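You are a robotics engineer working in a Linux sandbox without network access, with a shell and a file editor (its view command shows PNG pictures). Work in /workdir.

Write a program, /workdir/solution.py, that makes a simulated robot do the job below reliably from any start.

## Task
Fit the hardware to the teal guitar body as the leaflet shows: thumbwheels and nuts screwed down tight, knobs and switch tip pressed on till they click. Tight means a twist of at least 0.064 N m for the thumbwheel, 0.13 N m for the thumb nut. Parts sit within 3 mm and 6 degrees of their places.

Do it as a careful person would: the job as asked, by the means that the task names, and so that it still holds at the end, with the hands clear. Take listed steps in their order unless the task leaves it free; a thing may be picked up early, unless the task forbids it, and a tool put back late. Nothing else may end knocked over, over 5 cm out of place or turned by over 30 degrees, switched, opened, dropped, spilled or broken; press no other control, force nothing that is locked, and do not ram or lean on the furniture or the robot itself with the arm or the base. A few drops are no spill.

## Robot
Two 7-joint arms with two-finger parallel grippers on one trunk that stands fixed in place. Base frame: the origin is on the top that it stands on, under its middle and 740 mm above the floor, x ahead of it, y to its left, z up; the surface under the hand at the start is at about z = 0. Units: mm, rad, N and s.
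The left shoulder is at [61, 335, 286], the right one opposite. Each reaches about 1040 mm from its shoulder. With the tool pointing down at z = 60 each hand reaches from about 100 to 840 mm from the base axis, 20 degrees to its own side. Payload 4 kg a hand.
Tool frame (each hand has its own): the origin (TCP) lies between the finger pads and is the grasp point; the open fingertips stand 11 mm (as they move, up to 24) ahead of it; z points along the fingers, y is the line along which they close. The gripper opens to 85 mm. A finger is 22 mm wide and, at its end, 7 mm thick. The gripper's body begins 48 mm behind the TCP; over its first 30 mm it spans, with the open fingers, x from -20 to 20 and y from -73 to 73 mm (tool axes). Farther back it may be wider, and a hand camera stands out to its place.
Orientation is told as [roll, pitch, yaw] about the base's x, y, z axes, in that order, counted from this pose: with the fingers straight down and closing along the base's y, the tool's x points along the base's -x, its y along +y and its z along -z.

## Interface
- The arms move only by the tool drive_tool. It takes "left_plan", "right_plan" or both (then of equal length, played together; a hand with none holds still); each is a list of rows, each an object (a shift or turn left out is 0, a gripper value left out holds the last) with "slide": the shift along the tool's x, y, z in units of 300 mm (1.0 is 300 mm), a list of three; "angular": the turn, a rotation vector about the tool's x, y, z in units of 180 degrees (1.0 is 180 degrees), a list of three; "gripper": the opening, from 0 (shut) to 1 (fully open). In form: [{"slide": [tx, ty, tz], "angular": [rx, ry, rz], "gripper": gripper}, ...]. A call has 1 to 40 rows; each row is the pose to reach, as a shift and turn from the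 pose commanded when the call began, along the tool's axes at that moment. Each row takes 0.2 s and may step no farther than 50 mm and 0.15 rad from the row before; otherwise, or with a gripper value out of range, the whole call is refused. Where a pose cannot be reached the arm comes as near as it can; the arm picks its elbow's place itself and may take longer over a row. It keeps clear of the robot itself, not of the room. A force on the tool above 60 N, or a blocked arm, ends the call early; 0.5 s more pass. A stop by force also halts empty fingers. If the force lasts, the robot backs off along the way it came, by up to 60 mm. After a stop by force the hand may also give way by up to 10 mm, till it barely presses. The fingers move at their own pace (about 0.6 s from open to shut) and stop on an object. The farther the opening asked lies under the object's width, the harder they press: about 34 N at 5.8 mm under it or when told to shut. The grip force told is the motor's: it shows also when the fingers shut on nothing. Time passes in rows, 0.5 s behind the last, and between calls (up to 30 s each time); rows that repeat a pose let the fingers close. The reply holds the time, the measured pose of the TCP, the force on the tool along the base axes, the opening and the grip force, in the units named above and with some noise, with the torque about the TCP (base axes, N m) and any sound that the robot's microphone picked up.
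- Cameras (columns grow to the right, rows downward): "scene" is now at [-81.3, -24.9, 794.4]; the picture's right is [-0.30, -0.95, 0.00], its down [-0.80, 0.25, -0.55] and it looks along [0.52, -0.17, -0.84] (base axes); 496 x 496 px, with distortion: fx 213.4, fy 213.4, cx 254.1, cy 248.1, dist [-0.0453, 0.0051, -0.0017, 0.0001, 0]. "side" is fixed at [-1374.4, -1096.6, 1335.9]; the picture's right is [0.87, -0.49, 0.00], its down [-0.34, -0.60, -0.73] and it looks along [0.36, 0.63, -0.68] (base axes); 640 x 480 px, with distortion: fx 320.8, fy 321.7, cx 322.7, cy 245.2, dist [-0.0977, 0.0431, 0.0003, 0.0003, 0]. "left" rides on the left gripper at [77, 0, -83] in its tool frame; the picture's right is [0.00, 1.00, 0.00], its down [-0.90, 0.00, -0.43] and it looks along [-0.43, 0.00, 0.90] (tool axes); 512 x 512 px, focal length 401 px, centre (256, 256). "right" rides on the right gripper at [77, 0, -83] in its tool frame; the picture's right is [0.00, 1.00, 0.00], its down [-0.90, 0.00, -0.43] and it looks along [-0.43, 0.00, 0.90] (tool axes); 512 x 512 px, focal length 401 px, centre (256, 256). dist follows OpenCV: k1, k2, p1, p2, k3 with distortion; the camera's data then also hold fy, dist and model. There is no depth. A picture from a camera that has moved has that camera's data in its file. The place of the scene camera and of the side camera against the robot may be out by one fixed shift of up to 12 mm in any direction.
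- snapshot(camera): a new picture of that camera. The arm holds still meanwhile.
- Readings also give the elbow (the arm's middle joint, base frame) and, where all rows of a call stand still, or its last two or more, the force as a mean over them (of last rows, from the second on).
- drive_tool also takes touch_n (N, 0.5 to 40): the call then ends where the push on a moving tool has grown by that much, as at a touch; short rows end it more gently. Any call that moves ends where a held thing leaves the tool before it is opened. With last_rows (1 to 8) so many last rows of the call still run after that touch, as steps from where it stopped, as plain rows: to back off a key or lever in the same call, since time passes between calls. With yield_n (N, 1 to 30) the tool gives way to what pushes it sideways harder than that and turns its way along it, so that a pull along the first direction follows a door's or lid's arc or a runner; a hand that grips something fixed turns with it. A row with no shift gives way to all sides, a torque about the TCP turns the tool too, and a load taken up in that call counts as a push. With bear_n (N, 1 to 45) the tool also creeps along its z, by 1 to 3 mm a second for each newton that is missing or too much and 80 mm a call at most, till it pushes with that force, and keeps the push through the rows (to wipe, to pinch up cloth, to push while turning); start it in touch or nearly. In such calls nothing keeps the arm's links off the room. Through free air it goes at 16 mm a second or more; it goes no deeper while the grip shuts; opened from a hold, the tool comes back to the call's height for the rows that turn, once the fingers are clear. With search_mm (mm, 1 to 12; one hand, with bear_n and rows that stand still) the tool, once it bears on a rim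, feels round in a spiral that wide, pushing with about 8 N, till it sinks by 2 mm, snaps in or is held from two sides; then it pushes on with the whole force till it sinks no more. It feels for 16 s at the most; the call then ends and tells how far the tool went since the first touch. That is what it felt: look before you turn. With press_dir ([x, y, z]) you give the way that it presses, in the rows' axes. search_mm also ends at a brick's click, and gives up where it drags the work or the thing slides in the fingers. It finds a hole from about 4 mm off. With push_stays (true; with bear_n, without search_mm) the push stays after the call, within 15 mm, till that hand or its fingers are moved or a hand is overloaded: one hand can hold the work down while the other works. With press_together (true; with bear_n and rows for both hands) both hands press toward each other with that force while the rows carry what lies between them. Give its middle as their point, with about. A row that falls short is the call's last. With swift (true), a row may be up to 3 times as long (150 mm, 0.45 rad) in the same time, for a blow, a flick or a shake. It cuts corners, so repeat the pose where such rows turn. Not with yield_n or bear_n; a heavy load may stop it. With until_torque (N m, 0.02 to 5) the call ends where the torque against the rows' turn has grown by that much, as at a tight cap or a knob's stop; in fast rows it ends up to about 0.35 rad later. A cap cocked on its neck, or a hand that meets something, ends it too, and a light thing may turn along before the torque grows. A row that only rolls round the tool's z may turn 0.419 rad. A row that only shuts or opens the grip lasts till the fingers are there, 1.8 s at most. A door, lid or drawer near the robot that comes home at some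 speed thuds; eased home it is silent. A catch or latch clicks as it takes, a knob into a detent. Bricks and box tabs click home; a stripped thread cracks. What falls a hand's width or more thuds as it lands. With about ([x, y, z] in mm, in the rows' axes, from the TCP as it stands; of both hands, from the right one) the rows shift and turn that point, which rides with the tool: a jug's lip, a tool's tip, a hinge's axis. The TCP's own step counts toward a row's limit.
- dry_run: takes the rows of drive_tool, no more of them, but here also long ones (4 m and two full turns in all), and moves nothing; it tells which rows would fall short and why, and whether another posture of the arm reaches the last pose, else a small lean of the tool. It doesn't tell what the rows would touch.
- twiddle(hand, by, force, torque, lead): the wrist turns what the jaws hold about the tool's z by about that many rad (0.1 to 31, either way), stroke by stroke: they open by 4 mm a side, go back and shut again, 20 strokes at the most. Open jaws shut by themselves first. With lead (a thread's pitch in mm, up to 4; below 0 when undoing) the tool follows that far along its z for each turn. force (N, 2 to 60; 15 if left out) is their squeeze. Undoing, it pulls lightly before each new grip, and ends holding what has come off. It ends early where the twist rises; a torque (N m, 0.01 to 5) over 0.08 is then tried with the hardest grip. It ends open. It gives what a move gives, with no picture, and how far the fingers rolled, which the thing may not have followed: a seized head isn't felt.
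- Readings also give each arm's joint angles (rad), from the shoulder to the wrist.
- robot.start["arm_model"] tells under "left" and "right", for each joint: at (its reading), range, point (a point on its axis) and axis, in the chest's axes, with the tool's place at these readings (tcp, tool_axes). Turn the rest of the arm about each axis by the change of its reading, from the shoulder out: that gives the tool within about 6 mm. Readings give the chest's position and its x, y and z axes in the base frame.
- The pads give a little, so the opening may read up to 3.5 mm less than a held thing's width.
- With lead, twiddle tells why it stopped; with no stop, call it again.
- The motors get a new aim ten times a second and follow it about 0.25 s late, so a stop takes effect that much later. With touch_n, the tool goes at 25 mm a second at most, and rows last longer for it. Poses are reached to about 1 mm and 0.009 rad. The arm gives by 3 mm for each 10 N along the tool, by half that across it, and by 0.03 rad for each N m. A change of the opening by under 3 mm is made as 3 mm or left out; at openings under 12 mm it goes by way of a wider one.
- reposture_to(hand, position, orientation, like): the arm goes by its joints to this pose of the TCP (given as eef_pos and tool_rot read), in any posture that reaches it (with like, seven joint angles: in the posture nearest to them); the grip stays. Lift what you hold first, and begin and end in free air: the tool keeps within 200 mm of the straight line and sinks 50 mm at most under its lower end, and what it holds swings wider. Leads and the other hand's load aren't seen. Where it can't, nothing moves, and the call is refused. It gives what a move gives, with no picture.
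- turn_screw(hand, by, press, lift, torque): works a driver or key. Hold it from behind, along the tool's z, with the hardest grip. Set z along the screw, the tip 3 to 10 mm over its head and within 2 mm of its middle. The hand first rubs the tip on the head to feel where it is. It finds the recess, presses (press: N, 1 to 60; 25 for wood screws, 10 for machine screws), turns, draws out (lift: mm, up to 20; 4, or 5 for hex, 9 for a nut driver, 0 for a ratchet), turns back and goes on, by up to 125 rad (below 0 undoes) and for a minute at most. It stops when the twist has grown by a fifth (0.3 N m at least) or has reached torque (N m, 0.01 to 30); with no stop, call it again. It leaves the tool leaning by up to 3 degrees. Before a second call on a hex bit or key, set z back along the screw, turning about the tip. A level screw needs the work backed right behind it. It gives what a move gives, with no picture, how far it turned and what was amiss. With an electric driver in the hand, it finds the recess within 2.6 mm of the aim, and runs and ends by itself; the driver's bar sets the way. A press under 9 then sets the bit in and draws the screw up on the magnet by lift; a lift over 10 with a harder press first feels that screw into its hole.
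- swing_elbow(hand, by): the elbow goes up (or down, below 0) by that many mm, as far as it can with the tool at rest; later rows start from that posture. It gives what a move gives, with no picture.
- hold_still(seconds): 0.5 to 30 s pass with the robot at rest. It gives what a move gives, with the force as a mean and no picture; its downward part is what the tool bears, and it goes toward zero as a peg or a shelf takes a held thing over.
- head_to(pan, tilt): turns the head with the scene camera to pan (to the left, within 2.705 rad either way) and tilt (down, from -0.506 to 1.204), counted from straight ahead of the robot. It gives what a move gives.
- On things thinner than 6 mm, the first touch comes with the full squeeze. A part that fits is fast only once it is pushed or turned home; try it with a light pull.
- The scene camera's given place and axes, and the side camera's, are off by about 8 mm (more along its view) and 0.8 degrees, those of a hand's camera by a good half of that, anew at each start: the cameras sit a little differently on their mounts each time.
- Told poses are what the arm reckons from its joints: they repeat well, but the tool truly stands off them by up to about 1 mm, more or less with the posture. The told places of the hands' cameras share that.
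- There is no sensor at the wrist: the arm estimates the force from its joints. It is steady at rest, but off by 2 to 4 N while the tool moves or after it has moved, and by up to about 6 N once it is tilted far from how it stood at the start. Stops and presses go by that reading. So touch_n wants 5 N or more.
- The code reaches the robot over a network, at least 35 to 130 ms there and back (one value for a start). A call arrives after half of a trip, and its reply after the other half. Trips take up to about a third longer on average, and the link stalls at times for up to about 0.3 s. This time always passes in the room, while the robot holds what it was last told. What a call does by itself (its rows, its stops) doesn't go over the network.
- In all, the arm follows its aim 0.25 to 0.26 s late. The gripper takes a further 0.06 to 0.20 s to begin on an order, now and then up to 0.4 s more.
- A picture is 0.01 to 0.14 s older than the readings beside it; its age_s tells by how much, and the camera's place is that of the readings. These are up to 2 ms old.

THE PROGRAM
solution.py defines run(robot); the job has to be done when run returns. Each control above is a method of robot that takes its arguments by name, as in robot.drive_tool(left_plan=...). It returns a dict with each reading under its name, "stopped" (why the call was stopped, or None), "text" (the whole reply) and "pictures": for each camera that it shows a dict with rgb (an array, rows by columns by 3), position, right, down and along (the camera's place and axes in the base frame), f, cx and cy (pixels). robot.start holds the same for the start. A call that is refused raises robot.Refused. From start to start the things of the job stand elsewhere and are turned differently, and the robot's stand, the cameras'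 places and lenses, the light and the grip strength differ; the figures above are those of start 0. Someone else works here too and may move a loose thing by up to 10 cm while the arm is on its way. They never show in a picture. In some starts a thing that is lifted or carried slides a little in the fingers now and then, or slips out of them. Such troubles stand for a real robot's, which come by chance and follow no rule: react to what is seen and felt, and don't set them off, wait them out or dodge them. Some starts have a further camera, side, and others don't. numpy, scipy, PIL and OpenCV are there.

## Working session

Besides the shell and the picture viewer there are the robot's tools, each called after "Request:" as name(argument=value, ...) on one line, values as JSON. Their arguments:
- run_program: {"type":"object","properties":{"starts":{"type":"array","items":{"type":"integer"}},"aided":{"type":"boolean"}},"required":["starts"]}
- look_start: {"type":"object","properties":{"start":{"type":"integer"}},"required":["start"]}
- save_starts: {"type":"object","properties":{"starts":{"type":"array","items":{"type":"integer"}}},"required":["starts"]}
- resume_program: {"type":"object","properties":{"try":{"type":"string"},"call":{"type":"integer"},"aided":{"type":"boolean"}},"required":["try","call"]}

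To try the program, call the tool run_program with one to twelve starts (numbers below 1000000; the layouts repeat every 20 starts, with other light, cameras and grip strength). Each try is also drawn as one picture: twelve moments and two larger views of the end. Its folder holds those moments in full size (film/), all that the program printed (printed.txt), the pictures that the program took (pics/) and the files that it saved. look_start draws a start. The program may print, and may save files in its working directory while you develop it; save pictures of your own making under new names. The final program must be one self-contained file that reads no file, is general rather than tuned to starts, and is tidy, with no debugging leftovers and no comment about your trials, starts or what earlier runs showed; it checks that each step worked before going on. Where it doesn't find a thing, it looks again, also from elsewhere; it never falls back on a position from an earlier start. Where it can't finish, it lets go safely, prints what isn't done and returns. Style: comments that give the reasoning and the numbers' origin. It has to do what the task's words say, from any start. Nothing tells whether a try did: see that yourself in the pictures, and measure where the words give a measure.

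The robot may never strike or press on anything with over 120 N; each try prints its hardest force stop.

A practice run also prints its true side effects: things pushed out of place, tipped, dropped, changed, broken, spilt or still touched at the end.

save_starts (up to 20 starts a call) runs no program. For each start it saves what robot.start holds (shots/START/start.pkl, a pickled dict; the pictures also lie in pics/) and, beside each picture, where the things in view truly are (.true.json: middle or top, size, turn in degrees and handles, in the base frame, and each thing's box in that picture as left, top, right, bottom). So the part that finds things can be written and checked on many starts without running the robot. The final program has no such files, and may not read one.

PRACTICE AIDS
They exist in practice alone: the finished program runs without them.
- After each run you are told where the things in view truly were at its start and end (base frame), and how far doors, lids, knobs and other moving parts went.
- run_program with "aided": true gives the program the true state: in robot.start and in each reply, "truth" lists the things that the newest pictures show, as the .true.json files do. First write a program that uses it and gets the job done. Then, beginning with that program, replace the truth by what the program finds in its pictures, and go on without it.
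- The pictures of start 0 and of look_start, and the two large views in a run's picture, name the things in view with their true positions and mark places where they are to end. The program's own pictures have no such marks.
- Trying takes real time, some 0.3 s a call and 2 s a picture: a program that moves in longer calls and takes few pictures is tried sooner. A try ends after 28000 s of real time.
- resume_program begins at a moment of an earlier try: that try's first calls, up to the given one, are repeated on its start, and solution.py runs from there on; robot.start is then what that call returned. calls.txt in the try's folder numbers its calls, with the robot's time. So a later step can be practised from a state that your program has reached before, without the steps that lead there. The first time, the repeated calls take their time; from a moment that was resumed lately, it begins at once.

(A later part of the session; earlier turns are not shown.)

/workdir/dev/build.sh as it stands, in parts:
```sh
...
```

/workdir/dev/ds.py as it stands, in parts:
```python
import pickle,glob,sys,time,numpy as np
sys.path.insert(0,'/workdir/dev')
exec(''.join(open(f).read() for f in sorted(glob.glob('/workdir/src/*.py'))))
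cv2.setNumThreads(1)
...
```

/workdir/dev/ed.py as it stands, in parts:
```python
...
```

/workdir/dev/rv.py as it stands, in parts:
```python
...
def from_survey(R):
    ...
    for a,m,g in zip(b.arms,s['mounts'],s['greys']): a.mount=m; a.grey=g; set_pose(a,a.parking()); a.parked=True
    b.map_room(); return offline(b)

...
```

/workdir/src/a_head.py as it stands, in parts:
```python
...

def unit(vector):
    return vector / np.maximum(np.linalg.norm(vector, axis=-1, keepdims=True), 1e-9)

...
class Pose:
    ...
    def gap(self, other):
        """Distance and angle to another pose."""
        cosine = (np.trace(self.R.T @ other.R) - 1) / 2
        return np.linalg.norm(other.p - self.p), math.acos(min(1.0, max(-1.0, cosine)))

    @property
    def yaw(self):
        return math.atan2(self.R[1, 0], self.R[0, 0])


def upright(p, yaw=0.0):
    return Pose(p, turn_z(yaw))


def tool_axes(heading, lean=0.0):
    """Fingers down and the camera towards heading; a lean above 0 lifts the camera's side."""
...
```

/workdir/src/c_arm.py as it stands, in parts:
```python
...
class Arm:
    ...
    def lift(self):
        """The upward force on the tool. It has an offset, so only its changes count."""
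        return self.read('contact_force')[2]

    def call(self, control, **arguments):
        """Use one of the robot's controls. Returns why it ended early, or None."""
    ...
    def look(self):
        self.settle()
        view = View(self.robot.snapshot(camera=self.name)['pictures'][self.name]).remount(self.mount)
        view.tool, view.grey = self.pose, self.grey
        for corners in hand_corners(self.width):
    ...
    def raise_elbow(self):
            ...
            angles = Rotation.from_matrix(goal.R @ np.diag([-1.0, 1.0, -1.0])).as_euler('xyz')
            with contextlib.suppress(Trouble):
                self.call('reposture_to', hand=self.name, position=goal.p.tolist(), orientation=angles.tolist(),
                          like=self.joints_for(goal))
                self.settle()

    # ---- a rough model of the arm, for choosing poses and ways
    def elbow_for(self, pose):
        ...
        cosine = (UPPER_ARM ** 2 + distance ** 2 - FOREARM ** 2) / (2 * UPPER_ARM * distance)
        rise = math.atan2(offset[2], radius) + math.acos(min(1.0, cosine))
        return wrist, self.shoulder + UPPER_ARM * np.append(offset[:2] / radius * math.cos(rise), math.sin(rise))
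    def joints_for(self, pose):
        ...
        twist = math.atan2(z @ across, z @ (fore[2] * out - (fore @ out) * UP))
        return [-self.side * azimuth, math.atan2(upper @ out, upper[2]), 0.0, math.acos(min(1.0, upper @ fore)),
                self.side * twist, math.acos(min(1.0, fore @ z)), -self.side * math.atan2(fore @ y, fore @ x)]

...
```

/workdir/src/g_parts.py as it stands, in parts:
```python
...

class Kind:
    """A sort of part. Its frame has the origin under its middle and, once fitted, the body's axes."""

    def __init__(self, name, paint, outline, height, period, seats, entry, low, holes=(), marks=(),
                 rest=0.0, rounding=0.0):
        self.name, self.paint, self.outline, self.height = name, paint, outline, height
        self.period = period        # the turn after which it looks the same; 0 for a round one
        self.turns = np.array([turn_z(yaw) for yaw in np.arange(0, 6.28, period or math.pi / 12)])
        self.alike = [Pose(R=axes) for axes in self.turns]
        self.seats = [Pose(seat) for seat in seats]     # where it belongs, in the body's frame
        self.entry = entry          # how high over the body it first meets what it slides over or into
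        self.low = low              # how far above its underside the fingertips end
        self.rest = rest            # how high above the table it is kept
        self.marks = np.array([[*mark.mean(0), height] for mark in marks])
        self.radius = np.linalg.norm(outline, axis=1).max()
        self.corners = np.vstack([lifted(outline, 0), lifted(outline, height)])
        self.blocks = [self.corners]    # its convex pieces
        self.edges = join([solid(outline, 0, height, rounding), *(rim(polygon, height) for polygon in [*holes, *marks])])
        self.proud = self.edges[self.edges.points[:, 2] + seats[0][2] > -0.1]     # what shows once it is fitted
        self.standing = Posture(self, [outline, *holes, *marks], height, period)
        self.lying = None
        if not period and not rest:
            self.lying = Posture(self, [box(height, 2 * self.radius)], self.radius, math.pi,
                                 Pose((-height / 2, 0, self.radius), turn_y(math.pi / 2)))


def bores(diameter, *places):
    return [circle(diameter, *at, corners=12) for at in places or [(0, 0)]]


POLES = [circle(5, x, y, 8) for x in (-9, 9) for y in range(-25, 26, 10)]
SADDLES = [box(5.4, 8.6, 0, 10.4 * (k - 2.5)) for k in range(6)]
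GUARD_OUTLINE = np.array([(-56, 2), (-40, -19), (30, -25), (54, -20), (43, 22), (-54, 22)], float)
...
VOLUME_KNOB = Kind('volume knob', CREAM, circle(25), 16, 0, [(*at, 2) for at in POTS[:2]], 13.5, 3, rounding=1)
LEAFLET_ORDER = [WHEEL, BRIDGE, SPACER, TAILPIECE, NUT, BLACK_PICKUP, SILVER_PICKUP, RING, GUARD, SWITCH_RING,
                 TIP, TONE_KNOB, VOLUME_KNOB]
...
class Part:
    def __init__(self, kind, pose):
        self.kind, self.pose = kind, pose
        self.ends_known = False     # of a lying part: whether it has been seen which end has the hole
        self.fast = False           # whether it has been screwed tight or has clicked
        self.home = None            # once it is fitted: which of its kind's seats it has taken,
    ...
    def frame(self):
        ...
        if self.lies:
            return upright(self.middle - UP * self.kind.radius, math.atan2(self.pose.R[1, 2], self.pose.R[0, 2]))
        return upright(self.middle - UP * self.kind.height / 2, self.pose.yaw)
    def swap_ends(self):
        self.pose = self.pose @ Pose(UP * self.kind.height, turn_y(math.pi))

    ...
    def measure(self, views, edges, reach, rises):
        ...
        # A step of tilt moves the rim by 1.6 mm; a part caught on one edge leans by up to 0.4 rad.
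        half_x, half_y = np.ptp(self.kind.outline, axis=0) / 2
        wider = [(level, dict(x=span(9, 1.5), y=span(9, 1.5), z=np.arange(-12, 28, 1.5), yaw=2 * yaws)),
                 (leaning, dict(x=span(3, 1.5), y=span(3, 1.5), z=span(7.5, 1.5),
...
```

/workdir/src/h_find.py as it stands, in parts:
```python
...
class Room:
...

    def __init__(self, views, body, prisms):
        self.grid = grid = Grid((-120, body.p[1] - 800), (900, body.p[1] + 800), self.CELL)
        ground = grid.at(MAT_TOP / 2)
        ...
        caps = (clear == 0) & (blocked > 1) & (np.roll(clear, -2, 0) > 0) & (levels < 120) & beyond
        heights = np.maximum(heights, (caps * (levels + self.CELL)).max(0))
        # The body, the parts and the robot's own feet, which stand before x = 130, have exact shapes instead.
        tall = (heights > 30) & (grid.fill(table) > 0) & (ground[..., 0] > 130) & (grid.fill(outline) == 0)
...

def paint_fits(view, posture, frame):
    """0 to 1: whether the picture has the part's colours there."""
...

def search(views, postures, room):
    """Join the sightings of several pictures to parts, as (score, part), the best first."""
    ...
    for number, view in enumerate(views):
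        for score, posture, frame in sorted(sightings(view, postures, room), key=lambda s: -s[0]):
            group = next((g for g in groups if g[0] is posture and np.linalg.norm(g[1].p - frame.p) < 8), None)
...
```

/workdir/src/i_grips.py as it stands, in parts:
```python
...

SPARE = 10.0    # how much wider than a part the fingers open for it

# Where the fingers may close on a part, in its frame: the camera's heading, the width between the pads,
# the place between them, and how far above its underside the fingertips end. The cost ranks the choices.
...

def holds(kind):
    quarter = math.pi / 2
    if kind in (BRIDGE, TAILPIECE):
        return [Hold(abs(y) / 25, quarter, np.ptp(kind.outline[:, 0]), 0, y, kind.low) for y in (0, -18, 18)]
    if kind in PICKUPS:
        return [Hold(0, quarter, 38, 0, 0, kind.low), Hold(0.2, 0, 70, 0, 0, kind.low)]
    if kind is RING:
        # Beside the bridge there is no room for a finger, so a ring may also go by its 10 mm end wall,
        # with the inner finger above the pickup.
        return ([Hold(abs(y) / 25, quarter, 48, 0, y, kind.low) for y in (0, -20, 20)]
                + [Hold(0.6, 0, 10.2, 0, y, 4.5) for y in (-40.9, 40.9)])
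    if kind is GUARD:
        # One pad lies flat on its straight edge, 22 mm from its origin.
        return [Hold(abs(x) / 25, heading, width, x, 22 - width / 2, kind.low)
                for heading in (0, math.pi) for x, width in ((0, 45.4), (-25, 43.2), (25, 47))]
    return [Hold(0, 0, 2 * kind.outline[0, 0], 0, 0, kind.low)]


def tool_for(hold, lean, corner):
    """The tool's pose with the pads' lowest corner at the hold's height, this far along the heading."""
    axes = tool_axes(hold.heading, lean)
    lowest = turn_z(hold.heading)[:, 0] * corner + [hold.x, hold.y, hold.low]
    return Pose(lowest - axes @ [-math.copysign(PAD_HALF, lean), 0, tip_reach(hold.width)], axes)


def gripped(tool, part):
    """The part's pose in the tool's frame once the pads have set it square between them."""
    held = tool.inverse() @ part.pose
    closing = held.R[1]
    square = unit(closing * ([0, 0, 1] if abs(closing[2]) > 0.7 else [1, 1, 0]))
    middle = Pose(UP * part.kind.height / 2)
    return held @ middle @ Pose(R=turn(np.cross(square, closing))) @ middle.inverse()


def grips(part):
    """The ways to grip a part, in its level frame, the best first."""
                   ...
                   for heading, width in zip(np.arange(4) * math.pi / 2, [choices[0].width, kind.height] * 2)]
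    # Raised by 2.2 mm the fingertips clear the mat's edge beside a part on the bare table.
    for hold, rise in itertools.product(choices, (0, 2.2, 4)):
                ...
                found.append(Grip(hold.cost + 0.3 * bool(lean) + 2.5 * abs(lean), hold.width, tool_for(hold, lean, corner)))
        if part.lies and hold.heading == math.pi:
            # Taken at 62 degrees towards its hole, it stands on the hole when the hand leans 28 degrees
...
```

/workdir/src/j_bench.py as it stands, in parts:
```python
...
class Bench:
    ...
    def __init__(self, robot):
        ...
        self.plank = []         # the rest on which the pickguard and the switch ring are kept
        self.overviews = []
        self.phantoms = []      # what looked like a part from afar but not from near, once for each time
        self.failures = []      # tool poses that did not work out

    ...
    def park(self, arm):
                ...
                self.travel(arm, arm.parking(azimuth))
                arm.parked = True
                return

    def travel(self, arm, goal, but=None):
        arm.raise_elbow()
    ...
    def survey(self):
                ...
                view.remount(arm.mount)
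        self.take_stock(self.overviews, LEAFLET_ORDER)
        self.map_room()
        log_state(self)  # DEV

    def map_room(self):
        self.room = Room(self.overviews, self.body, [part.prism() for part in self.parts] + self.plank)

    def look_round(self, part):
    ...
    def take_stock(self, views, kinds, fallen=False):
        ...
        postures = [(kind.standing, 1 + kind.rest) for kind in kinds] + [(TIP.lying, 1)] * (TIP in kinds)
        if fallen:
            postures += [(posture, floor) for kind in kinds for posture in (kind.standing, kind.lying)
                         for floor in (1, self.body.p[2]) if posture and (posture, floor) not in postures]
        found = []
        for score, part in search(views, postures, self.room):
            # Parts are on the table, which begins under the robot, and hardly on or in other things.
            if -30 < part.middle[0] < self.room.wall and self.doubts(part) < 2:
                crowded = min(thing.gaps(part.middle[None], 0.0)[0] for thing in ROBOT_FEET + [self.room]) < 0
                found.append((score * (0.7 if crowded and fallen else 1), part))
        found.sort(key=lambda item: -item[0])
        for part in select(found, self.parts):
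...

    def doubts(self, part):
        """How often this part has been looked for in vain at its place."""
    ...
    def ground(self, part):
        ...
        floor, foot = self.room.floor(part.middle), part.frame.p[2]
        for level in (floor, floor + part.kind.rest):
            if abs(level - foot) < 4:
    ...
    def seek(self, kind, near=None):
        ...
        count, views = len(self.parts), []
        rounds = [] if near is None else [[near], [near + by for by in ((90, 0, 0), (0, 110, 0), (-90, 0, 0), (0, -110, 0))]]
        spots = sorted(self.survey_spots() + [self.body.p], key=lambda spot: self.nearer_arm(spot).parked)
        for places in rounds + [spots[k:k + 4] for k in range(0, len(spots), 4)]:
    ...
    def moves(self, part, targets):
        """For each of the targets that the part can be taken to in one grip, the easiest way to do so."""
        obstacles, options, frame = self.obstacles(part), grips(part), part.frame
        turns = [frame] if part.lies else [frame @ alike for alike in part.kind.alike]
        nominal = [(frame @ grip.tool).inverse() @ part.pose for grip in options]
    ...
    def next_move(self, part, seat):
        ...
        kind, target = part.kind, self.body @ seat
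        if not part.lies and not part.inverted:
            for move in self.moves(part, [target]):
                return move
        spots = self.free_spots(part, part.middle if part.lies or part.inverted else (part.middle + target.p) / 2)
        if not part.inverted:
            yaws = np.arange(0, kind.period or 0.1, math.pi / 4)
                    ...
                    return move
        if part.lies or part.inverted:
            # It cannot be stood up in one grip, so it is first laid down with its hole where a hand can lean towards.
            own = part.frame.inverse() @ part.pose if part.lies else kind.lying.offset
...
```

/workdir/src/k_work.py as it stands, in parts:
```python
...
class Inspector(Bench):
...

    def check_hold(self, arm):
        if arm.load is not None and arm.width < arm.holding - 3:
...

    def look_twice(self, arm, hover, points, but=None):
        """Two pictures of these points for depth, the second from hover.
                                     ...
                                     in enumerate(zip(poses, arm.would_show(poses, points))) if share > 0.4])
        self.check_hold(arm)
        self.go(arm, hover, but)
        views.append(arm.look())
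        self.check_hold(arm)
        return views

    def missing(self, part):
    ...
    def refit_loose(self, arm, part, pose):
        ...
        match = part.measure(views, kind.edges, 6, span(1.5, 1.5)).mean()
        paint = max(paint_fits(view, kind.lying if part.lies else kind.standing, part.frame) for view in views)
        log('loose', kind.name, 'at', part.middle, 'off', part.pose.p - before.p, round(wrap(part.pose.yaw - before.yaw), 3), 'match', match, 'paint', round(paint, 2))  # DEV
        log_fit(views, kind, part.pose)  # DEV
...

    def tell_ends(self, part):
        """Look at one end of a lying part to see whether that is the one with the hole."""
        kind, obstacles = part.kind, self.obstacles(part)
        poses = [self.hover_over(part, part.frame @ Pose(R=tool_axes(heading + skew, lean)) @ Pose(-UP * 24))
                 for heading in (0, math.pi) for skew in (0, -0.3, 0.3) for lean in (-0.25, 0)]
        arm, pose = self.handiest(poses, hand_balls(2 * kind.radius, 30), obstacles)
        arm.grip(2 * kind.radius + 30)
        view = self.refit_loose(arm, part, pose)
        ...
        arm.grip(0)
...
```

```bash
cd /workdir; cp -r src dev/src_014; cat > dev/e1.py <<'E'
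import sys; sys.path.insert(0,'/workdir/dev')
from ed import *
A,C,G,H,I,J,K=['/workdir/src/'+n+'.py' for n in 'a_head c_arm g_parts h_find i_grips j_bench k_work'.split()]
sub(A,'''def unit(vector):''','''def arccos(cosine):
    return math.acos(min(1.0, max(-1.0, cosine)))


def unit(vector):''')
sub(A,'''        cosine = (np.trace(self.R.T @ other.R) - 1) / 2
        return np.linalg.norm(other.p - self.p), math.acos(min(1.0, max(-1.0, cosine)))''','''        return np.linalg.norm(other.p - self.p), arccos((np.trace(self.R.T @ other.R) - 1) / 2)''')
sub(C,'math.acos(min(1.0, cosine))','arccos(cosine)')
sub(C,'math.acos(min(1.0, upper @ fore))','arccos(upper @ fore)')
sub(C,'math.acos(min(1.0, fore @ z))','arccos(fore @ z)')
sub(C,'''    def call(self, control, **arguments):''','''    @property
    def lost_load(self):
        """The fingers are told to shut for as long as they hold, so they close on when a part slips out."""
        return self.load is not None and self.width < self.holding - 3

    def check_load(self):
        if self.lost_load:
            raise Trouble(f'the {self.load.kind.name} has left the fingers')

    def call(self, control, **arguments):''')
sub(C,'''        self.settle()
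        view = View(self.robot.snapshot''','''        self.settle()
        self.check_load()
        view = View(self.robot.snapshot''')

# ---- parts
between(G,'class Kind:','def bores','''class Kind:
    """A sort of part. Its frame has the origin under its middle and, once fitted, the body's axes."""

    def __init__(self, name, paint, outline, height, period, seats, entry, low, holes=(), marks=(),
                 rest=0.0, rounding=0.0):
        self.name, self.paint, self.outline, self.height = name, paint, outline, height
        self.period = period        # the turn after which it looks the same; 0 for a round one
        self.turns = np.array([turn_z(yaw) for yaw in np.arange(0, 6.28, period or math.pi / 12)])
        self.alike = [Pose(R=axes) for axes in self.turns]
        self.seats = [Pose(seat) for seat in seats]     # where it belongs, in the body's frame
        self.entry = entry          # how high over the body it first meets what it slides over or into
        self.low = low              # how far above its underside the fingertips end
        self.rest = rest            # how high above the table it is kept
        self.marks = np.array([mark.mean(0) for mark in marks])     # spots of another colour on its top
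        self.radius = np.linalg.norm(outline, axis=1).max()
        self.half = half_x, half_y = np.ptp(outline, axis=0) / 2
        self.corners = np.vstack([lifted(outline, 0), lifted(outline, height)])
        self.blocks = [self.corners]    # its convex pieces
        self.edges = join([solid(outline, 0, height, rounding), *(rim(hole, 0, -UP) for hole in holes),
                           *(rim(polygon, height) for polygon in [*holes, *marks])])
        self.proud = self.edges[self.edges.points[:, 2] + seats[0][2] > -0.1]     # what shows once it is fitted
        self.standing = Posture(self, [outline, *holes, *marks], height, period)
        self.lying = Posture(self, [box(height, 2 * half_y)], half_x * (2 if period else 1), math.pi,
                             Pose((-height / 2, 0, half_x), turn_y(math.pi / 2)))
        self.inverted = Posture(self, [polygon[::-1] * [1, -1] for polygon in [outline, *holes]], height, period,
                                Pose(UP * height, np.diag([1.0, -1.0, -1.0])))
        # How it may come to rest after a fall, as far as that looks different from afar.
        self.postures = ([self.standing] + [self.lying] * bool(height > 0.8 * half_x)
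                         + [self.inverted] * bool(marks or period > math.pi))


''')
sub(G,'''LEAFLET_ORDER = [WHEEL''','''TONE_KNOB.edges = TONE_KNOB.proud = TONE_KNOB.edges + rim(circle(22), 16)   # on black, its top's flat shows best
LEAFLET_ORDER = [WHEEL''')
sub(G,'''    @property
    def frame(self):''','''    @property
    def posture(self):
        return self.kind.lying if self.lies else self.kind.inverted if self.inverted else self.kind.standing

    @property
    def stands(self):
        return self.posture is self.kind.standing

    @property
    def frame(self):''')
sub(G,'''            return upright(self.middle - UP * self.kind.radius, math''','''            return upright(self.middle - UP * self.kind.half[0], math''')
sub(G,'''        self.pose = self.pose @ Pose(UP * self.kind.height, turn_y(math.pi))''','''        self.pose = self.pose @ self.kind.inverted.offset''')
sub(G,'''        half_x, half_y = np.ptp(self.kind.outline, axis=0) / 2
''','''        half_x, half_y = self.kind.half
''')

# ---- finding
sub(H,'''    def __init__(self, views, body, prisms):
        self.grid = grid = Grid((-120, body.p[1] - 800), (900, body.p[1] + 800), self.CELL)''','''    def __init__(self, views, body, prisms, earlier=None):
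        self.grid = grid = earlier.grid if earlier else Grid((-120, body.p[1] - 800), (900, body.p[1] + 800), self.CELL)''')
sub(H,'''        heights = np.maximum(heights, (caps * (levels + self.CELL)).max(0))
''','''        # More pictures let more rays through the glass, so caps that have once been seen are kept.
        self.caps = np.maximum((caps * (levels + self.CELL)).max(0), earlier.caps if earlier else 0)
        heights = np.maximum(heights, self.caps)
''')
between(H,'def paint_fits','def search(','''def shows_marks(view, kind, frame):
    """Whether the face that is up has poles or saddles on it."""
    marks, face = (view.tones(np.median(view.colours(view.project(frame.apply(points))), 0))
                   for points in (lifted(kind.marks, kind.height), kind.standing.face))
    lighter, warmer, _ = marks - face
    # Black shines too, so the poles also tell the pickups apart: steel on the black one, gold on the silver one.
    return lighter > 0.15 if kind is BLACK_PICKUP else warmer > 0.2 and (lighter < 0.15 or kind is BRIDGE)


def paint_fits(view, posture, frame):
    """0 to 1: whether the picture has the part's colours there."""
    kind = posture.kind
    colours = view.colours(view.project(frame.apply(posture.face)))
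    tones = view.tones(np.median(colours, 0))
    fit = within(tones, (BLACK[0], STEEL[1]) if kind in PICKUPS else kind.paint)
    # Under a lamp's glare gold turns as white as steel; such a picture tells little.
    if np.median(colours[:, 1]) > 235 and kind.paint in (STEEL, GOLD):
        fit = max(fit, 0.8)
    if kind is TIP:
        # Orange is far redder than gold; their tones differ little where there is hardly any blue.
        fit *= tones[1] / 2 - tones[2] > 0.38
    if len(kind.marks) and posture is not kind.lying:
        fit *= shows_marks(view, kind, frame) == (posture is kind.standing)
    return float(fit)


def sightings(view, postures, room, anywhere):
    """What may be parts in these postures, each given with its floor's height, as (score, posture, frame)."""
    grid, fields = view.footprint(), {}
    grounds = room.bare(view, grid).astype(np.uint8), ground_kinds(view, grid.at(BODY_TOP))[2].astype(np.uint8)
    for posture, foot in postures:
        bare = grounds[int(foot > BODY_TOP / 2)]
        z = 4 * round((foot + posture.height) / 4)
        if z not in fields:
            pixels = view.project(grid.at(z))
            # Wood grain stays under 2.5 levels a mm.
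            fields[z] = directions(view.colours(pixels), 0.8, 2.5) * view.shows(pixels)[..., None]
        for _, place, yaw in sorted(propose(fields[z], grid, posture), key=lambda p: -p[0])[:25]:
            frame = upright([*place, foot], yaw)
            # Parts lie on bare ground, unlike their pictures on the leaflet and the knobs of other things.
            free = min(1.0, max(grid.lookup(bare, frame.apply(posture.around)).mean() / 0.5, 0.8 * anywhere))
            if free * paint_fits(view, posture, frame) > 0.4:
                frame, match = locate([view], posture.kind.edges.moved(posture.offset), frame,
                                      [1, 1, 0, 0, 0, 0.05 * bool(posture.period)])
                yield match[0] * free * paint_fits(view, posture, frame), posture, frame


''')
sub(H,'def search(views, postures, room):','def search(views, postures, room, anywhere):')
sub(H,'sorted(sightings(view, postures, room), key','sorted(sightings(view, postures, room, anywhere), key')
E
python dev/e1.py; sed -n 1,40p dev/ds.py; ls dev; ls shots | head -30
```

```text
import pickle,glob,sys,time,numpy as np
sys.path.insert(0,'/workdir/dev')
exec(''.join(open(f).read() for f in sorted(glob.glob('/workdir/src/*.py'))))
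cv2.setNumThreads(1)
np.set_printoptions(suppress=True,linewidth=200,precision=2)
def dataset(L):
    f=f'/workdir/runs/011_start{L}/data.pkl' if L in (8,10) or L>=12 else f'/workdir/runs/010_start{L}/data.pkl'
    return pickle.load(open(f,'rb'))
TRUTH=pickle.load(open('/workdir/dev/truth.pkl','rb'))
NAME={'guitar bridge':'bridge','tailpiece spacer':'spacer'}
C=pickle.load(open('/workdir/dev/cal.pkl','rb'))
def mkview(x,m,w=85):
    v=View(x['pic']).remount(m)
    for c in hand_corners(w): v.hide(Pose(x['p'],x['R']).apply(c))
    return v
def views(L):
    d=dataset(L); out=[]
    for a in ('left','right'):
        if (L,a) in C:
            m,p,y=C[L,a]
            V=[mkview(x,m) for x in d['data'] if x['tag']=='survey' and x['arm']==a]
            g=mat_colour(V,upright(p,y))
            for v in V: v.grey=g
            out+=V
    return out
def log(*a): print(*a)
def log_call(*a): pass
log_view=log_fit=log_state=log_step=log_call
ba0.npy
ba0.py
ba1.npy
ba1.py
base.py
bodies.pkl
build.sh
cal.pkl
cam.py
ds.py
e1.py
ed.py
ex1.py
ex2.py
ex3.py
ex4.py
ex5.py
ex6.py
find.pkl
maps.py
mont.py
outline.py
parts0.py
posts0.py
posts1.py
pp.py
prop.pkl
rv.py
src_014
survey_main.py
t1.py
t10.py
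t11.py
t12.py
t2.py
t3.py
t4.py
t5.py
t6.py
t7.py
t8.py
t9.py
t_cal.py
t_f.py
t_find.py
t_find2.py
t_h.py
t_k.py
t_knob.py
t_knob2.py
t_knob3.py
t_knob4.py
t_m.py
t_near.py
t_plan.py
t_prop.py
t_prop2.py
t_room.py
t_tip.py
t_v.py
t_why.py
t_why2.py
t_x.py
tail.py
truth.pkl
v
0
1
10
11
12
13
14
15
16
17
18
19
2
3
4
5
6
7
8
9
```

```bash
cd /workdir; cat > dev/e2.py <<'E'
import sys; sys.path.insert(0,'/workdir/dev')
from ed import *
A,C,G,H,I,J,K=['/workdir/src/'+n+'.py' for n in 'a_head c_arm g_parts h_find i_grips j_bench k_work'.split()]
between(H,'def shows_marks','def paint_fits','''def shows_marks(view, kind, frame):
    """Whether the face that is up has the kind's poles or saddles: steel on the black pickup, else gold."""
    marks, face = (view.tones(np.median(view.colours(view.project(frame.apply(points))), 0))
                   for points in (lifted(kind.marks, kind.height), kind.standing.face))
    lighter, warmer, _ = marks - face
    return lighter > 0.15 if kind is BLACK_PICKUP else warmer > 0.2


''')
sub(H,'''    if len(kind.marks) and posture is not kind.lying:
        fit *= shows_marks(view, kind, frame) == (posture is kind.standing)
''','''    if kind in PICKUPS and posture is kind.standing:
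        # Black shines like steel, so the poles tell the two apart.
        fit *= shows_marks(view, BLACK_PICKUP, frame) == (kind is BLACK_PICKUP)
    if len(kind.marks) and posture is kind.inverted:
        fit *= not shows_marks(view, kind, frame)
''')

# ---- grips
between(I,'def holds(kind):','def tool_for','''def holds(kind):
    if kind in (BRIDGE, TAILPIECE):
        return [Hold(abs(y) / 25, QUARTER, 2 * kind.half[0], 0, y, kind.low) for y in (0, -18, 18)]
    if kind in PICKUPS:
        return [Hold(0, QUARTER, 38, 0, 0, kind.low), Hold(0.2, 0, 70, 0, 0, kind.low)]
    if kind is RING:
        # Beside the bridge there is no room for a finger, so a ring may also go by its 10 mm end wall,
        # with the inner finger above the pickup.
        return ([Hold(abs(y) / 25, QUARTER, 48, 0, y, kind.low) for y in (0, -20, 20)]
                + [Hold(0.6, 0, 10.2, 0, y, 4.5) for y in (-40.9, 40.9)])
    if kind is GUARD:
        # One pad lies flat on its straight edge, 22 mm from its origin.
        return [Hold(abs(x) / 25, heading, width, x, 22 - width / 2, kind.low)
                for heading in (0, math.pi) for x, width in ((0, 45.4), (-25, 43.2), (25, 47))]
    # Next to a wall a round part is taken nearer to the pads' edge.
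    return [Hold(abs(x) / 2, 0, 2 * kind.outline[0, 0], x, 0, kind.low) for x in (0, -5, 5)]


def end_holds(part):
    """Holds near one end of a long part, which leave the other end to the other hand."""
    kind = part.kind
    if kind is GUARD:
        return [hold._replace(y=-hold.y if part.inverted else hold.y) for hold in holds(kind) if hold.x]
    return [Hold(0, heading, kind.height if part.lies else 2 * kind.half[0], 0, y, min(kind.low, 4))
            for heading in (-QUARTER, QUARTER) for y in (-23, 23)]


def lying_holds(kind):
    """Holds across and along a round part that lies on its side."""
    return [Hold(0, k * QUARTER, width, 0, 0, max(1.3, kind.radius - 8))
            for k, width in enumerate([2 * kind.outline[0, 0], kind.height] * 2)]


''')
sub(I,'''SPARE = 10.0    # how much wider than a part the fingers open for it
''','''SPARE = 10.0    # how much wider than a part the fingers open for it
QUARTER = math.pi / 2
''')
between(I,'def grips(part):','    # Raised by 2.2 mm','''def grips(part, by_an_end=False):
    """The ways to grip a part, in its level frame, the best first."""
    kind, found = part.kind, []
    # The fingertips reach 3 mm down a flat-sided part, or half way; at a lying round one 2 mm past its axis.
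    highest = middle_highest = max(part.posture.height - 3, part.posture.height / 2)
    rolls = part.lies and not kind.period
    if rolls:
        highest, middle_highest = kind.radius - 2, kind.radius - 0.4
    choices = lying_holds(kind) if rolls else end_holds(part) if by_an_end else holds(kind)
''')
sub(I,'if part.lies and hold.heading == math.pi:','if rolls and hold.heading == math.pi:')

sub(G,'''    @property
    def frame(self):''','''    @property
    def needs_both_hands(self):
        """A long part is turned over by passing it from hand to hand, a round one by leaning the hand."""
        return bool(self.kind.period) and not self.stands

    @property
    def frame(self):''')

# ---- bench
sub(J,'''        self.overviews = []
''','''        self.overviews = []
        self.origins = []       # where the survey found the parts
''')
sub(J,'''                with contextlib.suppress(Trouble):
                    self.go(arm, choices[k].pose)
                    return [arm.look()]
''','''                with contextlib.suppress(Trouble):
                    self.go(arm, choices[k].pose)
                    return [arm.look()]
                arm.check_load()
''')
sub(J,'''                arm.parked = True
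                return
''','''                arm.parked = True
                return
            arm.check_load()
''')
sub(J,'''        self.take_stock(self.overviews, LEAFLET_ORDER)
        self.map_room()
''','''        self.take_stock(self.overviews, LEAFLET_ORDER)
        self.first_views, self.origins = list(self.overviews), [part.prism() for part in self.parts]
        self.room = None
        self.map_room()
''')
sub(J,'''        self.origins = []       # where the survey found the parts
''','''        self.first_views = []   # the survey's pictures,
        self.origins = []       # and the parts as they stood in them
''')
sub(J,'''        self.room = Room(self.overviews, self.body, [part.prism() for part in self.parts] + self.plank)
''','''        prisms = self.origins + self.plank + [part.prism() for part in self.parts]
        self.room = Room(self.overviews, self.body, prisms, self.room)
''')
between(J,'''        if fallen:
            postures +=''','''        found.sort(key''','''        if fallen:
            postures += [(posture, floor) for kind in kinds for posture in kind.postures
                         for floor in (1, self.body.p[2]) if (posture, floor) not in postures]
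        found = []
        for score, part in search(views, postures, self.room, fallen):
            # Parts are on the table, which begins under the robot.
            if -30 < part.middle[0] < self.room.wall and self.doubts(part) < 2:
                found.append((score * (self.likelihood(part) if fallen else 1), part))
''')
sub(J,'''    def doubts(self, part):''','''    def likelihood(self, part):
        """0 to 1: a fallen part is hardly inside other things, nor something that the survey already showed."""
        crowded = min(thing.gaps(part.middle[None], 0.0)[0] for thing in ROBOT_FEET + [self.room]) < 0
        # It lies either on the body or beside it.
        on_body = self.things()[0].gaps(part.middle[None] * [1, 1, 0], 1.0)[0] < 0
        if on_body != (part.frame.p[2] > BODY_TOP / 2):
            return 0.0
        edges, before = part.posture.edges.moved(part.frame), 0.0
        if all(np.linalg.norm(origin.middle - part.middle[:2]) > 10 for origin in self.origins):
            shifts = np.array(list(itertools.product(span(3, 1.5), span(3, 1.5), [0])))
            before = max(agreement(view, edges, shifts).max() for view in self.first_views) / len(edges.points)
        return (1 - max(0, before - 0.3)) * (0.6 if crowded else 1)

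    def doubts(self, part):''')
sub(J,'''        for level in (floor, floor + part.kind.rest):''','''        for level in (floor, floor + part.kind.rest, self.body.p[2]):''')
between(J,'''        rounds = [] if near is None''','''        spots = sorted(''','''        rounds = [] if near is None else [[near, near + (40, 40, 0)],
                                          [near + by for by in ((110, 0, 0), (0, 130, 0), (-110, 0, 0), (0, -130, 0))]]
''')
sub(J,'''        obstacles, options, frame = self.obstacles(part), grips(part), part.frame
        turns = [frame] if part.lies else''','''        obstacles, options, frame = self.obstacles(part), grips(part, part.needs_both_hands), part.frame
        turns = [frame] if part.lies else''')
sub(J,'''        if not part.lies and not part.inverted:
            for move in self.moves(part, [target]):
                return move
        spots = self.free_spots(part, part.middle if part.lies or part.inverted else (part.middle + target.p) / 2)
''','''        if part.needs_both_hands:
            return next(self.moves(part, [part.pose]), None)
        for move in self.moves(part, [target] * part.stands):
            return move
        spots = self.free_spots(part, (part.middle + target.p) / 2 if part.stands else part.middle)
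''')
sub(J,'''        if part.lies or part.inverted:
            # It cannot''','''        if not part.stands:
            # It cannot''')

# ---- work
between(K,'    def check_hold(self, arm):','    def look_twice','')
sub(K,'''        self.check_hold(arm)
        self.go(arm, hover, but)
        views.append(arm.look())
        self.check_hold(arm)
        return views
''','''        self.go(arm, hover, but)
        return views + [arm.look()]
''')
sub(K,'''        paint = max(paint_fits(view, kind.lying if part.lies else kind.standing, part.frame) for view in views)
''','''        if len(kind.marks) and not part.lies:
            # Glare may hide the marks too, but then their edges still match.
            marked = any(shows_marks(view, kind, part.frame) for view in views)
            if marked if part.inverted else not marked and match < 0.6:
                part.swap_ends()
                match = part.measure(views, kind.edges, 3, span(1.5, 1.5)).mean()
        paint = max(paint_fits(view, part.posture, part.frame) for view in views)
''')
between(K,'    def tell_ends(self, part):','        arm.grip(2 * kind.radius + 30)','''    def tell_ends(self, part):
        """Look at one end of a lying part to see whether that is the one with the hole, if a hand gets there."""
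        kind, obstacles = part.kind, self.obstacles(part)
        poses = [self.hover_over(part, part.frame @ Pose(R=tool_axes(heading + skew, lean)) @ Pose(-UP * 24))
                 for heading in (0, math.pi) for skew in (0, -0.3, 0.3, -0.55, 0.55) for lean in (-0.25, 0)]
        part.ends_tried = True
        arm, pose = self.handiest(poses, hand_balls(2 * kind.radius, 30), obstacles)
''')
sub(G,'''        self.ends_known = False     # of a lying part: whether it has been seen which end has the hole
''','''        self.ends_known = False     # of a lying part: whether it has been seen which end has the hole,
        self.ends_tried = False     # and whether that has been tried where it is now
''')
sub(K,'''            if part.lies and kind in PRESSED_ON and not part.ends_known:''','''            if part.lies and kind in PRESSED_ON and not part.ends_known and not part.ends_tried:''')
sub(K,'''        part.pose = arm.pose @ arm.held
        arm.grip(arm.holding + 1.5 + SPARE)''','''        part.pose, part.ends_tried = arm.pose @ arm.held, False
        arm.grip(arm.holding + 1.5 + SPARE)''')
sub(K,'''        view = arm.look()
        self.check_hold(arm)
        self.refit_held(arm, view)
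''','''        self.refit_held(arm, arm.look())
''')
sub(K,'''        planned, inverted = part.frame, part.inverted
''','''        planned, posture = part.frame, part.posture
''')
sub(K,'''> 4 or part.inverted != inverted:''','''> 4 or part.posture is not posture:''')
between(K,'''        arm.grip(0)
        arm.settle()
        log('shut\'''','''    def let_go''','''        self.shut(arm, part, move.width, pick)
        self.failures.pop()
        arm.slide(arm.aim.shifted(UP * 36))
        return True

    @staticmethod
    def shut(arm, part, width, pick):
        arm.grip(0)
        arm.settle()
        log('shut', round(arm.width, 1), 'of', width, 'moved', arm.pose.p - pick.p, 'lift', arm.lift)  # DEV
        # The pads give, so the opening reads up to 3.5 mm less than the width.
        if not -4.5 < arm.width - width < 2:
            raise Trouble(f'the fingers shut to {arm.width:.0f} mm on a {part.kind.name} of {width:.0f} mm')
        # The pads bring the part to their middle; the other two ways it stays as the hand met it.
        arm.load, arm.holding = part, arm.width
        arm.held = gripped(pick, part).shifted(arm.pose.local(pick.p) * [1, 0, 1])

''')
between(K,'    def set_aside(self, arm):','    # ---- fitting','''    def set_aside(self, arm):
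        """Put what the hand holds down wherever there is room, upright if the grip allows."""
        kind, spots = arm.load.kind, self.free_spots(arm.load, arm.pose.p)[:6]
        for posture, spot, k in itertools.product((kind.standing, kind.lying, kind.inverted), spots, range(4)):
            if arm.load is not None:
                with contextlib.suppress(Trouble):
                    self.put_down(arm, upright(spot, k * QUARTER) @ posture.offset)
                arm.check_load()

    def meeting(self, giver):
        """Where the held part can be passed on: the giver's pose, and the other hand's grip from the part's top."""
        taker, held, mine = self.other(giver), giver.held, hand_balls(giver.width, SPARE)

        def cost(grip):
            theirs = hand_balls(grip.width, SPARE)
            between = (held @ grip.tool).apply(theirs[:, :3])[:, None] - mine[:, :3]
            return grip.cost - min((np.linalg.norm(between, axis=-1) - theirs[:, 3:] - mine[:, 3]).min(), 20) / 5

        grip = min(grips(Part(giver.load.kind, Pose()), True), key=cost)
        steps = np.arange(16) * math.pi / 8
        turns = [turn_z(yaw) @ turn_y(tilt) @ tool_axes(roll) for yaw in steps for tilt in steps[1:5] for roll in steps]
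        options = []
        for place, axes in itertools.product(((400, 0, 220), (450, 150, 330), (450, -150, 330)), turns):
            pose = Pose(place, axes)
            column = [pose @ held @ grip.tool @ Pose(-UP * back) for back in (0, STAND_OFF)]
            strain = sum(giver.strain(pose @ Pose(-UP * back)) for back in (0, STAND_OFF)) + sum(map(taker.strain, column))
            if strain < math.inf and column[0].R[2, 2] < 0.2:
                options.append((strain + place[2] / 100 + self.bad_luck(pose), pose, column))
        for _, pose, column in sorted(options, key=lambda option: option[0]):
            if (self.clearance(giver, [pose, pose @ Pose(-UP * STAND_OFF)], mine, self.obstacles(), 10).min() > 0
                    and self.clearance(taker, column, mine, self.obstacles(), 10).min() > 0):
                return pose, grip
        raise Trouble(f'there is no room to turn the {giver.load.kind.name} over')

    def hand_over(self, giver):
        """Turn a long part the right way up: the other hand takes it from its top and puts it down."""
        part, taker = giver.load, self.other(giver)
        pose, grip = self.meeting(giver)
        self.failures.append(pose)
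        self.go(giver, pose)
        self.refit_held(giver, giver.look())
        part.pose = giver.pose @ giver.held
        pick = part.pose @ grip.tool
        taker.grip(grip.width + SPARE)
        self.travel(taker, pick @ Pose(-UP * STAND_OFF))
        try:
            taker.slide(pick @ Pose(-UP * 35))
            taker.settle()
            taker.feel(pick, step=3)
            log('met', taker.pose.local(pick.p), np.degrees(taker.pose.gap(pick)[1]), taker.read('contact_force'))  # DEV
            if taker.pose.gap(pick)[0] > 2.5:
                raise Trouble(f'the {taker.name} hand does not get round the {part.kind.name}')
            self.shut(taker, part, grip.width, pick)
            giver.load = None
        finally:
            # Whichever hand does not have the part backs out.
            leaving = giver if taker.load is part else taker
            leaving.grip(max(leaving.width, grip.width) + SPARE)
            leaving.slide(leaving.aim @ Pose(-UP * STAND_OFF))
        self.failures.pop()
        self.set_aside(taker)

''')
sub(K,'''def corner_first(entry, held):''','''STAND_OFF = 150.0   # how far back one hand waits before it takes a part from the other


def corner_first(entry, held):''')
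sub(K,'''            return self.insert(move.arm, seat)
        return self.put_down''','''            return self.insert(move.arm, seat)
        if move.part.needs_both_hands:
            return self.hand_over(move.arm)
        return self.put_down''')
sub(K,'''        if part is not None and arm.width < arm.holding - 3:
''','''        if arm.lost_load:
''')
sub(K,'''        elif part is not None and regrip:''','''        elif part is not None and (regrip or not part.stands):''')
sub(K,'''            if not arm.parked:
                self.park(arm)
        undone''','''            if arm.lost_load:
                arm.load = None
            if not arm.parked:
                self.park(arm)
        undone''')
E
python dev/e2.py && dev/build.sh dev ""; grep -n check_hold src/*; cat dev/t_plan.py
```

```text
2286 solution.py
from ds import *
R=pickle.load(open('dev/find.pkl','rb')); K={k.name:k for k in LEAFLET_ORDER}
class Rb: start={f'{n}_{k}':v for n in('left','right') for k,v in (('eef_pos',[0,0,0]),('tool_rot',[0,0,0]))}
def bench(L):
    b=Fitter(Rb); m,p,y=C[L,'left']; b.body=upright(p,y)
    P=select([(s,Part(K[n],Pose(p,Rm))) for s,n,p,Rm in R[L] if s>.5 or True],[])
    P=[p for p in P if b.body.local(p.middle)[0]>-480]
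    b.parts=P; b.room=Room(views(L),b.body,[q.prism() for q in P])
    for p in P: b.ground(p)
    kept=[part.pose.apply(lifted(box(100, 24) if part.kind is GUARD else circle(24), 0)) for part in P if part.kind.rest]
    if kept: b.plank=[Prism(hull(np.vstack(kept)), b.room.floor(kept[0].mean(0)) + GUARD.rest, 0.5)]
    return b
def one(L):
    b=bench(L); out=[]; t0=time.time()
    for kind in LEAFLET_ORDER:
        for seat in kind.seats:
            loose=[p for p in b.parts if p.kind is kind and p.seat is None]
            if not loose: b.parts.append(Part(kind,b.body@seat)); b.parts[-1].seat=seat; out.append(kind.name[:5]+':-'); continue
            o=''
            for it in range(4):
                ms=[m for m in (b.next_move(p,seat) for p in loose) if m]
                if not ms: o+='NONE'; part=loose[0]; break
                t=b.body@seat; m=min(ms,key=lambda m:m.cost+3*(m.target.gap(t)[0]>1)); part=m.part
                for a in b.arms: a.parked=a is not m.arm
                held=m.pick.inverse()@part.pose; pl=b.placing(m.arm,kind,held,m.width,m.target,b.obstacles(part)).pose
                drop=(pl@held).p[2]-m.target.p[2]; lean=math.asin(m.pick.R[2,0])
                o+=f'{m.arm.name[0]}{m.cost:.1f}'+(f'/l{lean:.2f}' if abs(lean)>.01 else '')+(f'/d{drop:.0f}' if drop>.1 else '')+(f'/w{m.width:.0f}' if kind.period else '')
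                part.pose=m.target
                if m.target.gap(t)[0]<1: break
                o+='>'
            if kind in TORQUES:
                tool=tool_for(holds(kind)[0],0,-11); fr=b.body@seat
                o+='T'+'%.1f'%min(b.easiest(a,[fr@x@tool for x in kind.alike],hand_balls(19,10),b.obstacles(part)).cost for a in b.arms)
            part.seat=seat; part.pose=b.body@seat; out.append(kind.name.replace(' ','')[:3]+kind.name[-2:]+':'+o)
    return f'L{L} {time.time()-t0:.0f}s '+' '.join(out)
if __name__=='__main__':
    from multiprocessing import Pool
    for r in Pool(2).imap(one,[int(a) for a in sys.argv[1:]] or range(20)): print(r,flush=True)
```

```bash
cd /workdir; python - <<'E'
import sys; sys.path.insert(0,'/workdir/dev')
from ed import *
sub('dev/rv.py',"    b.map_room(); return offline(b)","    b.first_views=list(b.overviews); b.origins=[p.prism() for p in b.parts]; b.map_room(); return offline(b)")
E
cat > dev/t_fall.py <<'E'
import sys; sys.path.insert(0,'/workdir/dev')
from rv import *
import rv
R=Run('014_start17')
def test(step,kind,ns):
    b=from_step(R,step); b.overviews=list(b.first_views); b.room=None; b.phantoms=[]
    b.parts=[p for p in b.parts if p.kind is not kind or p.seat is not None]; b.map_room()
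    t=time.process_time()
    views=[R[n] for n in ns]
    postures=[(p,f) for p in kind.postures for f in (1,b.body.p[2])]
    f=search(views,postures,b.room,True)
    print(kind.name,ns,'%.1fs'%(time.process_time()-t))
    for s,p in f[:7]: print('   %.2f %.2f'%(s,b.likelihood(p)),p.middle,'lies' if p.lies else 'inv' if p.inverted else '', b.room.wall)
test(66,SILVER_PICKUP,[46,47,48,49,50])
test(66,SILVER_PICKUP,[53,54,55,56])
test(206,TONE_KNOB,[202,203,204,205,206])
test(206,TONE_KNOB,[207,208,209,210,211])
test(206,TONE_KNOB,[212,213,214,215,216])
for n in range(200,217): print(n,R.meta[n]['tool'][0].round(),end='; ')
E
python dev/t_fall.py; tail -40 runs/014_start17/printed.txt | cut -c1-300
```

```text
neck pickup [46, 47, 48, 49, 50] 5.4s
   0.86 0.41 [344.09 111.61  56.5 ] inv 732.0
   0.78 0.36 [ 231.52 -217.22   12.  ] inv 732.0
   0.75 0.51 [352.94 106.95  56.5 ] inv 732.0
   0.61 0.00 [351.96 119.69  12.  ] inv 732.0
   0.59 0.00 [ 250.33 -189.66   56.5 ] inv 732.0
   0.57 0.00 [351.35 103.24  20.  ] lies 732.0
   0.55 0.00 [360.63 118.76  12.  ] inv 732.0
neck pickup [53, 54, 55, 56] 3.9s
   0.79 0.36 [ 236.61 -230.19   12.  ] inv 732.0
   0.57 0.74 [ 481.16 -277.98   20.  ] lies 732.0
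   0.55 0.86 [ 485.92 -330.85   12.  ] inv 732.0
   0.55 0.84 [ 508.95 -313.6    20.  ] lies 732.0
   0.53 1.00 [ 490.61 -467.22   12.  ] inv 732.0
   0.50 0.00 [ 262.35 -239.21   56.5 ] inv 732.0
   0.50 0.71 [ 473.62 -273.24   12.  ] inv 732.0
tone knob [202, 203, 204, 205, 206] 3.1s
   0.85 0.92 [239.88 225.67  53.43]  732.0
   0.59 0.00 [-54.66 138.95  58.04] lies 732.0
   0.58 1.00 [-84.95 139.51  13.61] lies 732.0
   0.58 1.00 [243.16 224.56  58.04] lies 732.0
   0.57 1.00 [144.28 289.85   9.  ]  732.0
   0.54 0.79 [249.82 222.77  53.43]  732.0
   0.53 0.00 [-40.76 138.82  58.04] lies 732.0
tone knob [207, 208, 209, 210, 211] 2.8s
   0.56 0.46 [282.59 602.92   9.  ]  732.0
   0.55 0.44 [340.73 599.09   9.  ]  732.0
   0.51 0.35 [284.82 597.32   9.  ]  732.0
   0.49 0.60 [289.66 806.43  13.61] lies 732.0
   0.49 0.44 [403.92 602.51   9.  ]  732.0
   0.47 0.00 [287.48 595.5   53.43]  732.0
   0.46 1.00 [308.41 434.57   9.  ]  732.0
tone knob [212, 213, 214, 215, 216] 2.7s
   0.52 0.24 [282.19 593.13   9.  ]  732.0
   0.49 0.60 [272.11 616.06   9.  ]  732.0
   0.49 0.57 [262.44 803.61  13.61] lies 732.0
   0.49 0.69 [200.54 414.3   13.61] lies 732.0
   0.48 0.00 [346.14 603.09  53.43]  732.0
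   0.47 1.00 [306.16 434.24   9.  ]  732.0
   0.46 0.60 [262.05 867.78  13.61] lies 732.0
200 [588. 352.  63.]; 201 [228. 260. 150.]; 202 [379. 197. 304.]; 203 [468. 196. 305.]; 204 [379. 433. 305.]; 205 [353. 170. 305.]; 206 [342.  32. 305.]; 207 [288. 640. 306.]; 208 [345. 651. 305.]; 209 [348. 648. 304.]; 210 [238. 639. 306.]; 211 [295. 601. 304.]; 212 [287. 639. 305.]; 213 [378. 640. 305.]; 214 [222. 735. 305.]; 215 [198. 640. 305.]; 216 [307. 548. 305.]; The bridge pickup is not at [ 294. -367.]; looking for it.
Trying again: the neck pickup has left the fingers.
Trying again: no neck pickup is to be seen on the bench.
Trying again: no neck pickup is to be seen on the bench.
Trying again: no neck pickup is to be seen on the bench.
Trying again: no neck pickup is to be seen on the bench.
Trying again: no neck pickup is to be seen on the bench.
Trying again: no neck pickup is to be seen on the bench.
gave up no neck pickup is to be seen on the bench
Not done: thumbwheel, thumbwheel, bridge, spacer, spacer, tailpiece, thumb nut, thumb nut, neck pickup, pickup ring, pickup ring, pickguard, switch ring, switch tip, tone knob, tone knob, volume knob, volume knob.
Trying again: the tone knob has left the fingers.
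The tone knob is not at [320. 626.]; looking for it.
Trying again: no hand had room to take a tone knob.
Trying again: no hand had room to take a tone knob.
The tone knob is not at [433. 618.]; looking for it.
The tone knob is not at [312. 594.]; looking for it.
Trying again: no hand had room to take a tone knob.
The tone knob is not at [344. 603.]; looking for it.
Trying again: neither hand gets to [409. 680.  72.].
Trying again: neither hand gets to [409. 680.  72.].
Trying again: neither hand gets to [409. 680.  72.].
gave up neither hand gets to [409. 680.  72.]
Not done: thumbwheel, thumbwheel, bridge, spacer, spacer, tailpiece, thumb nut, thumb nut, neck pickup, pickup ring, pickup ring, pickguard, switch ring, tone knob, volume knob, volume knob.
Not done: thumbwheel, thumbwheel, bridge, spacer, spacer, tailpiece, thumb nut, thumb nut, neck pickup, pickup ring, pickup ring, pickguard, switch ring, tone knob, volume knob, volume knob.
```

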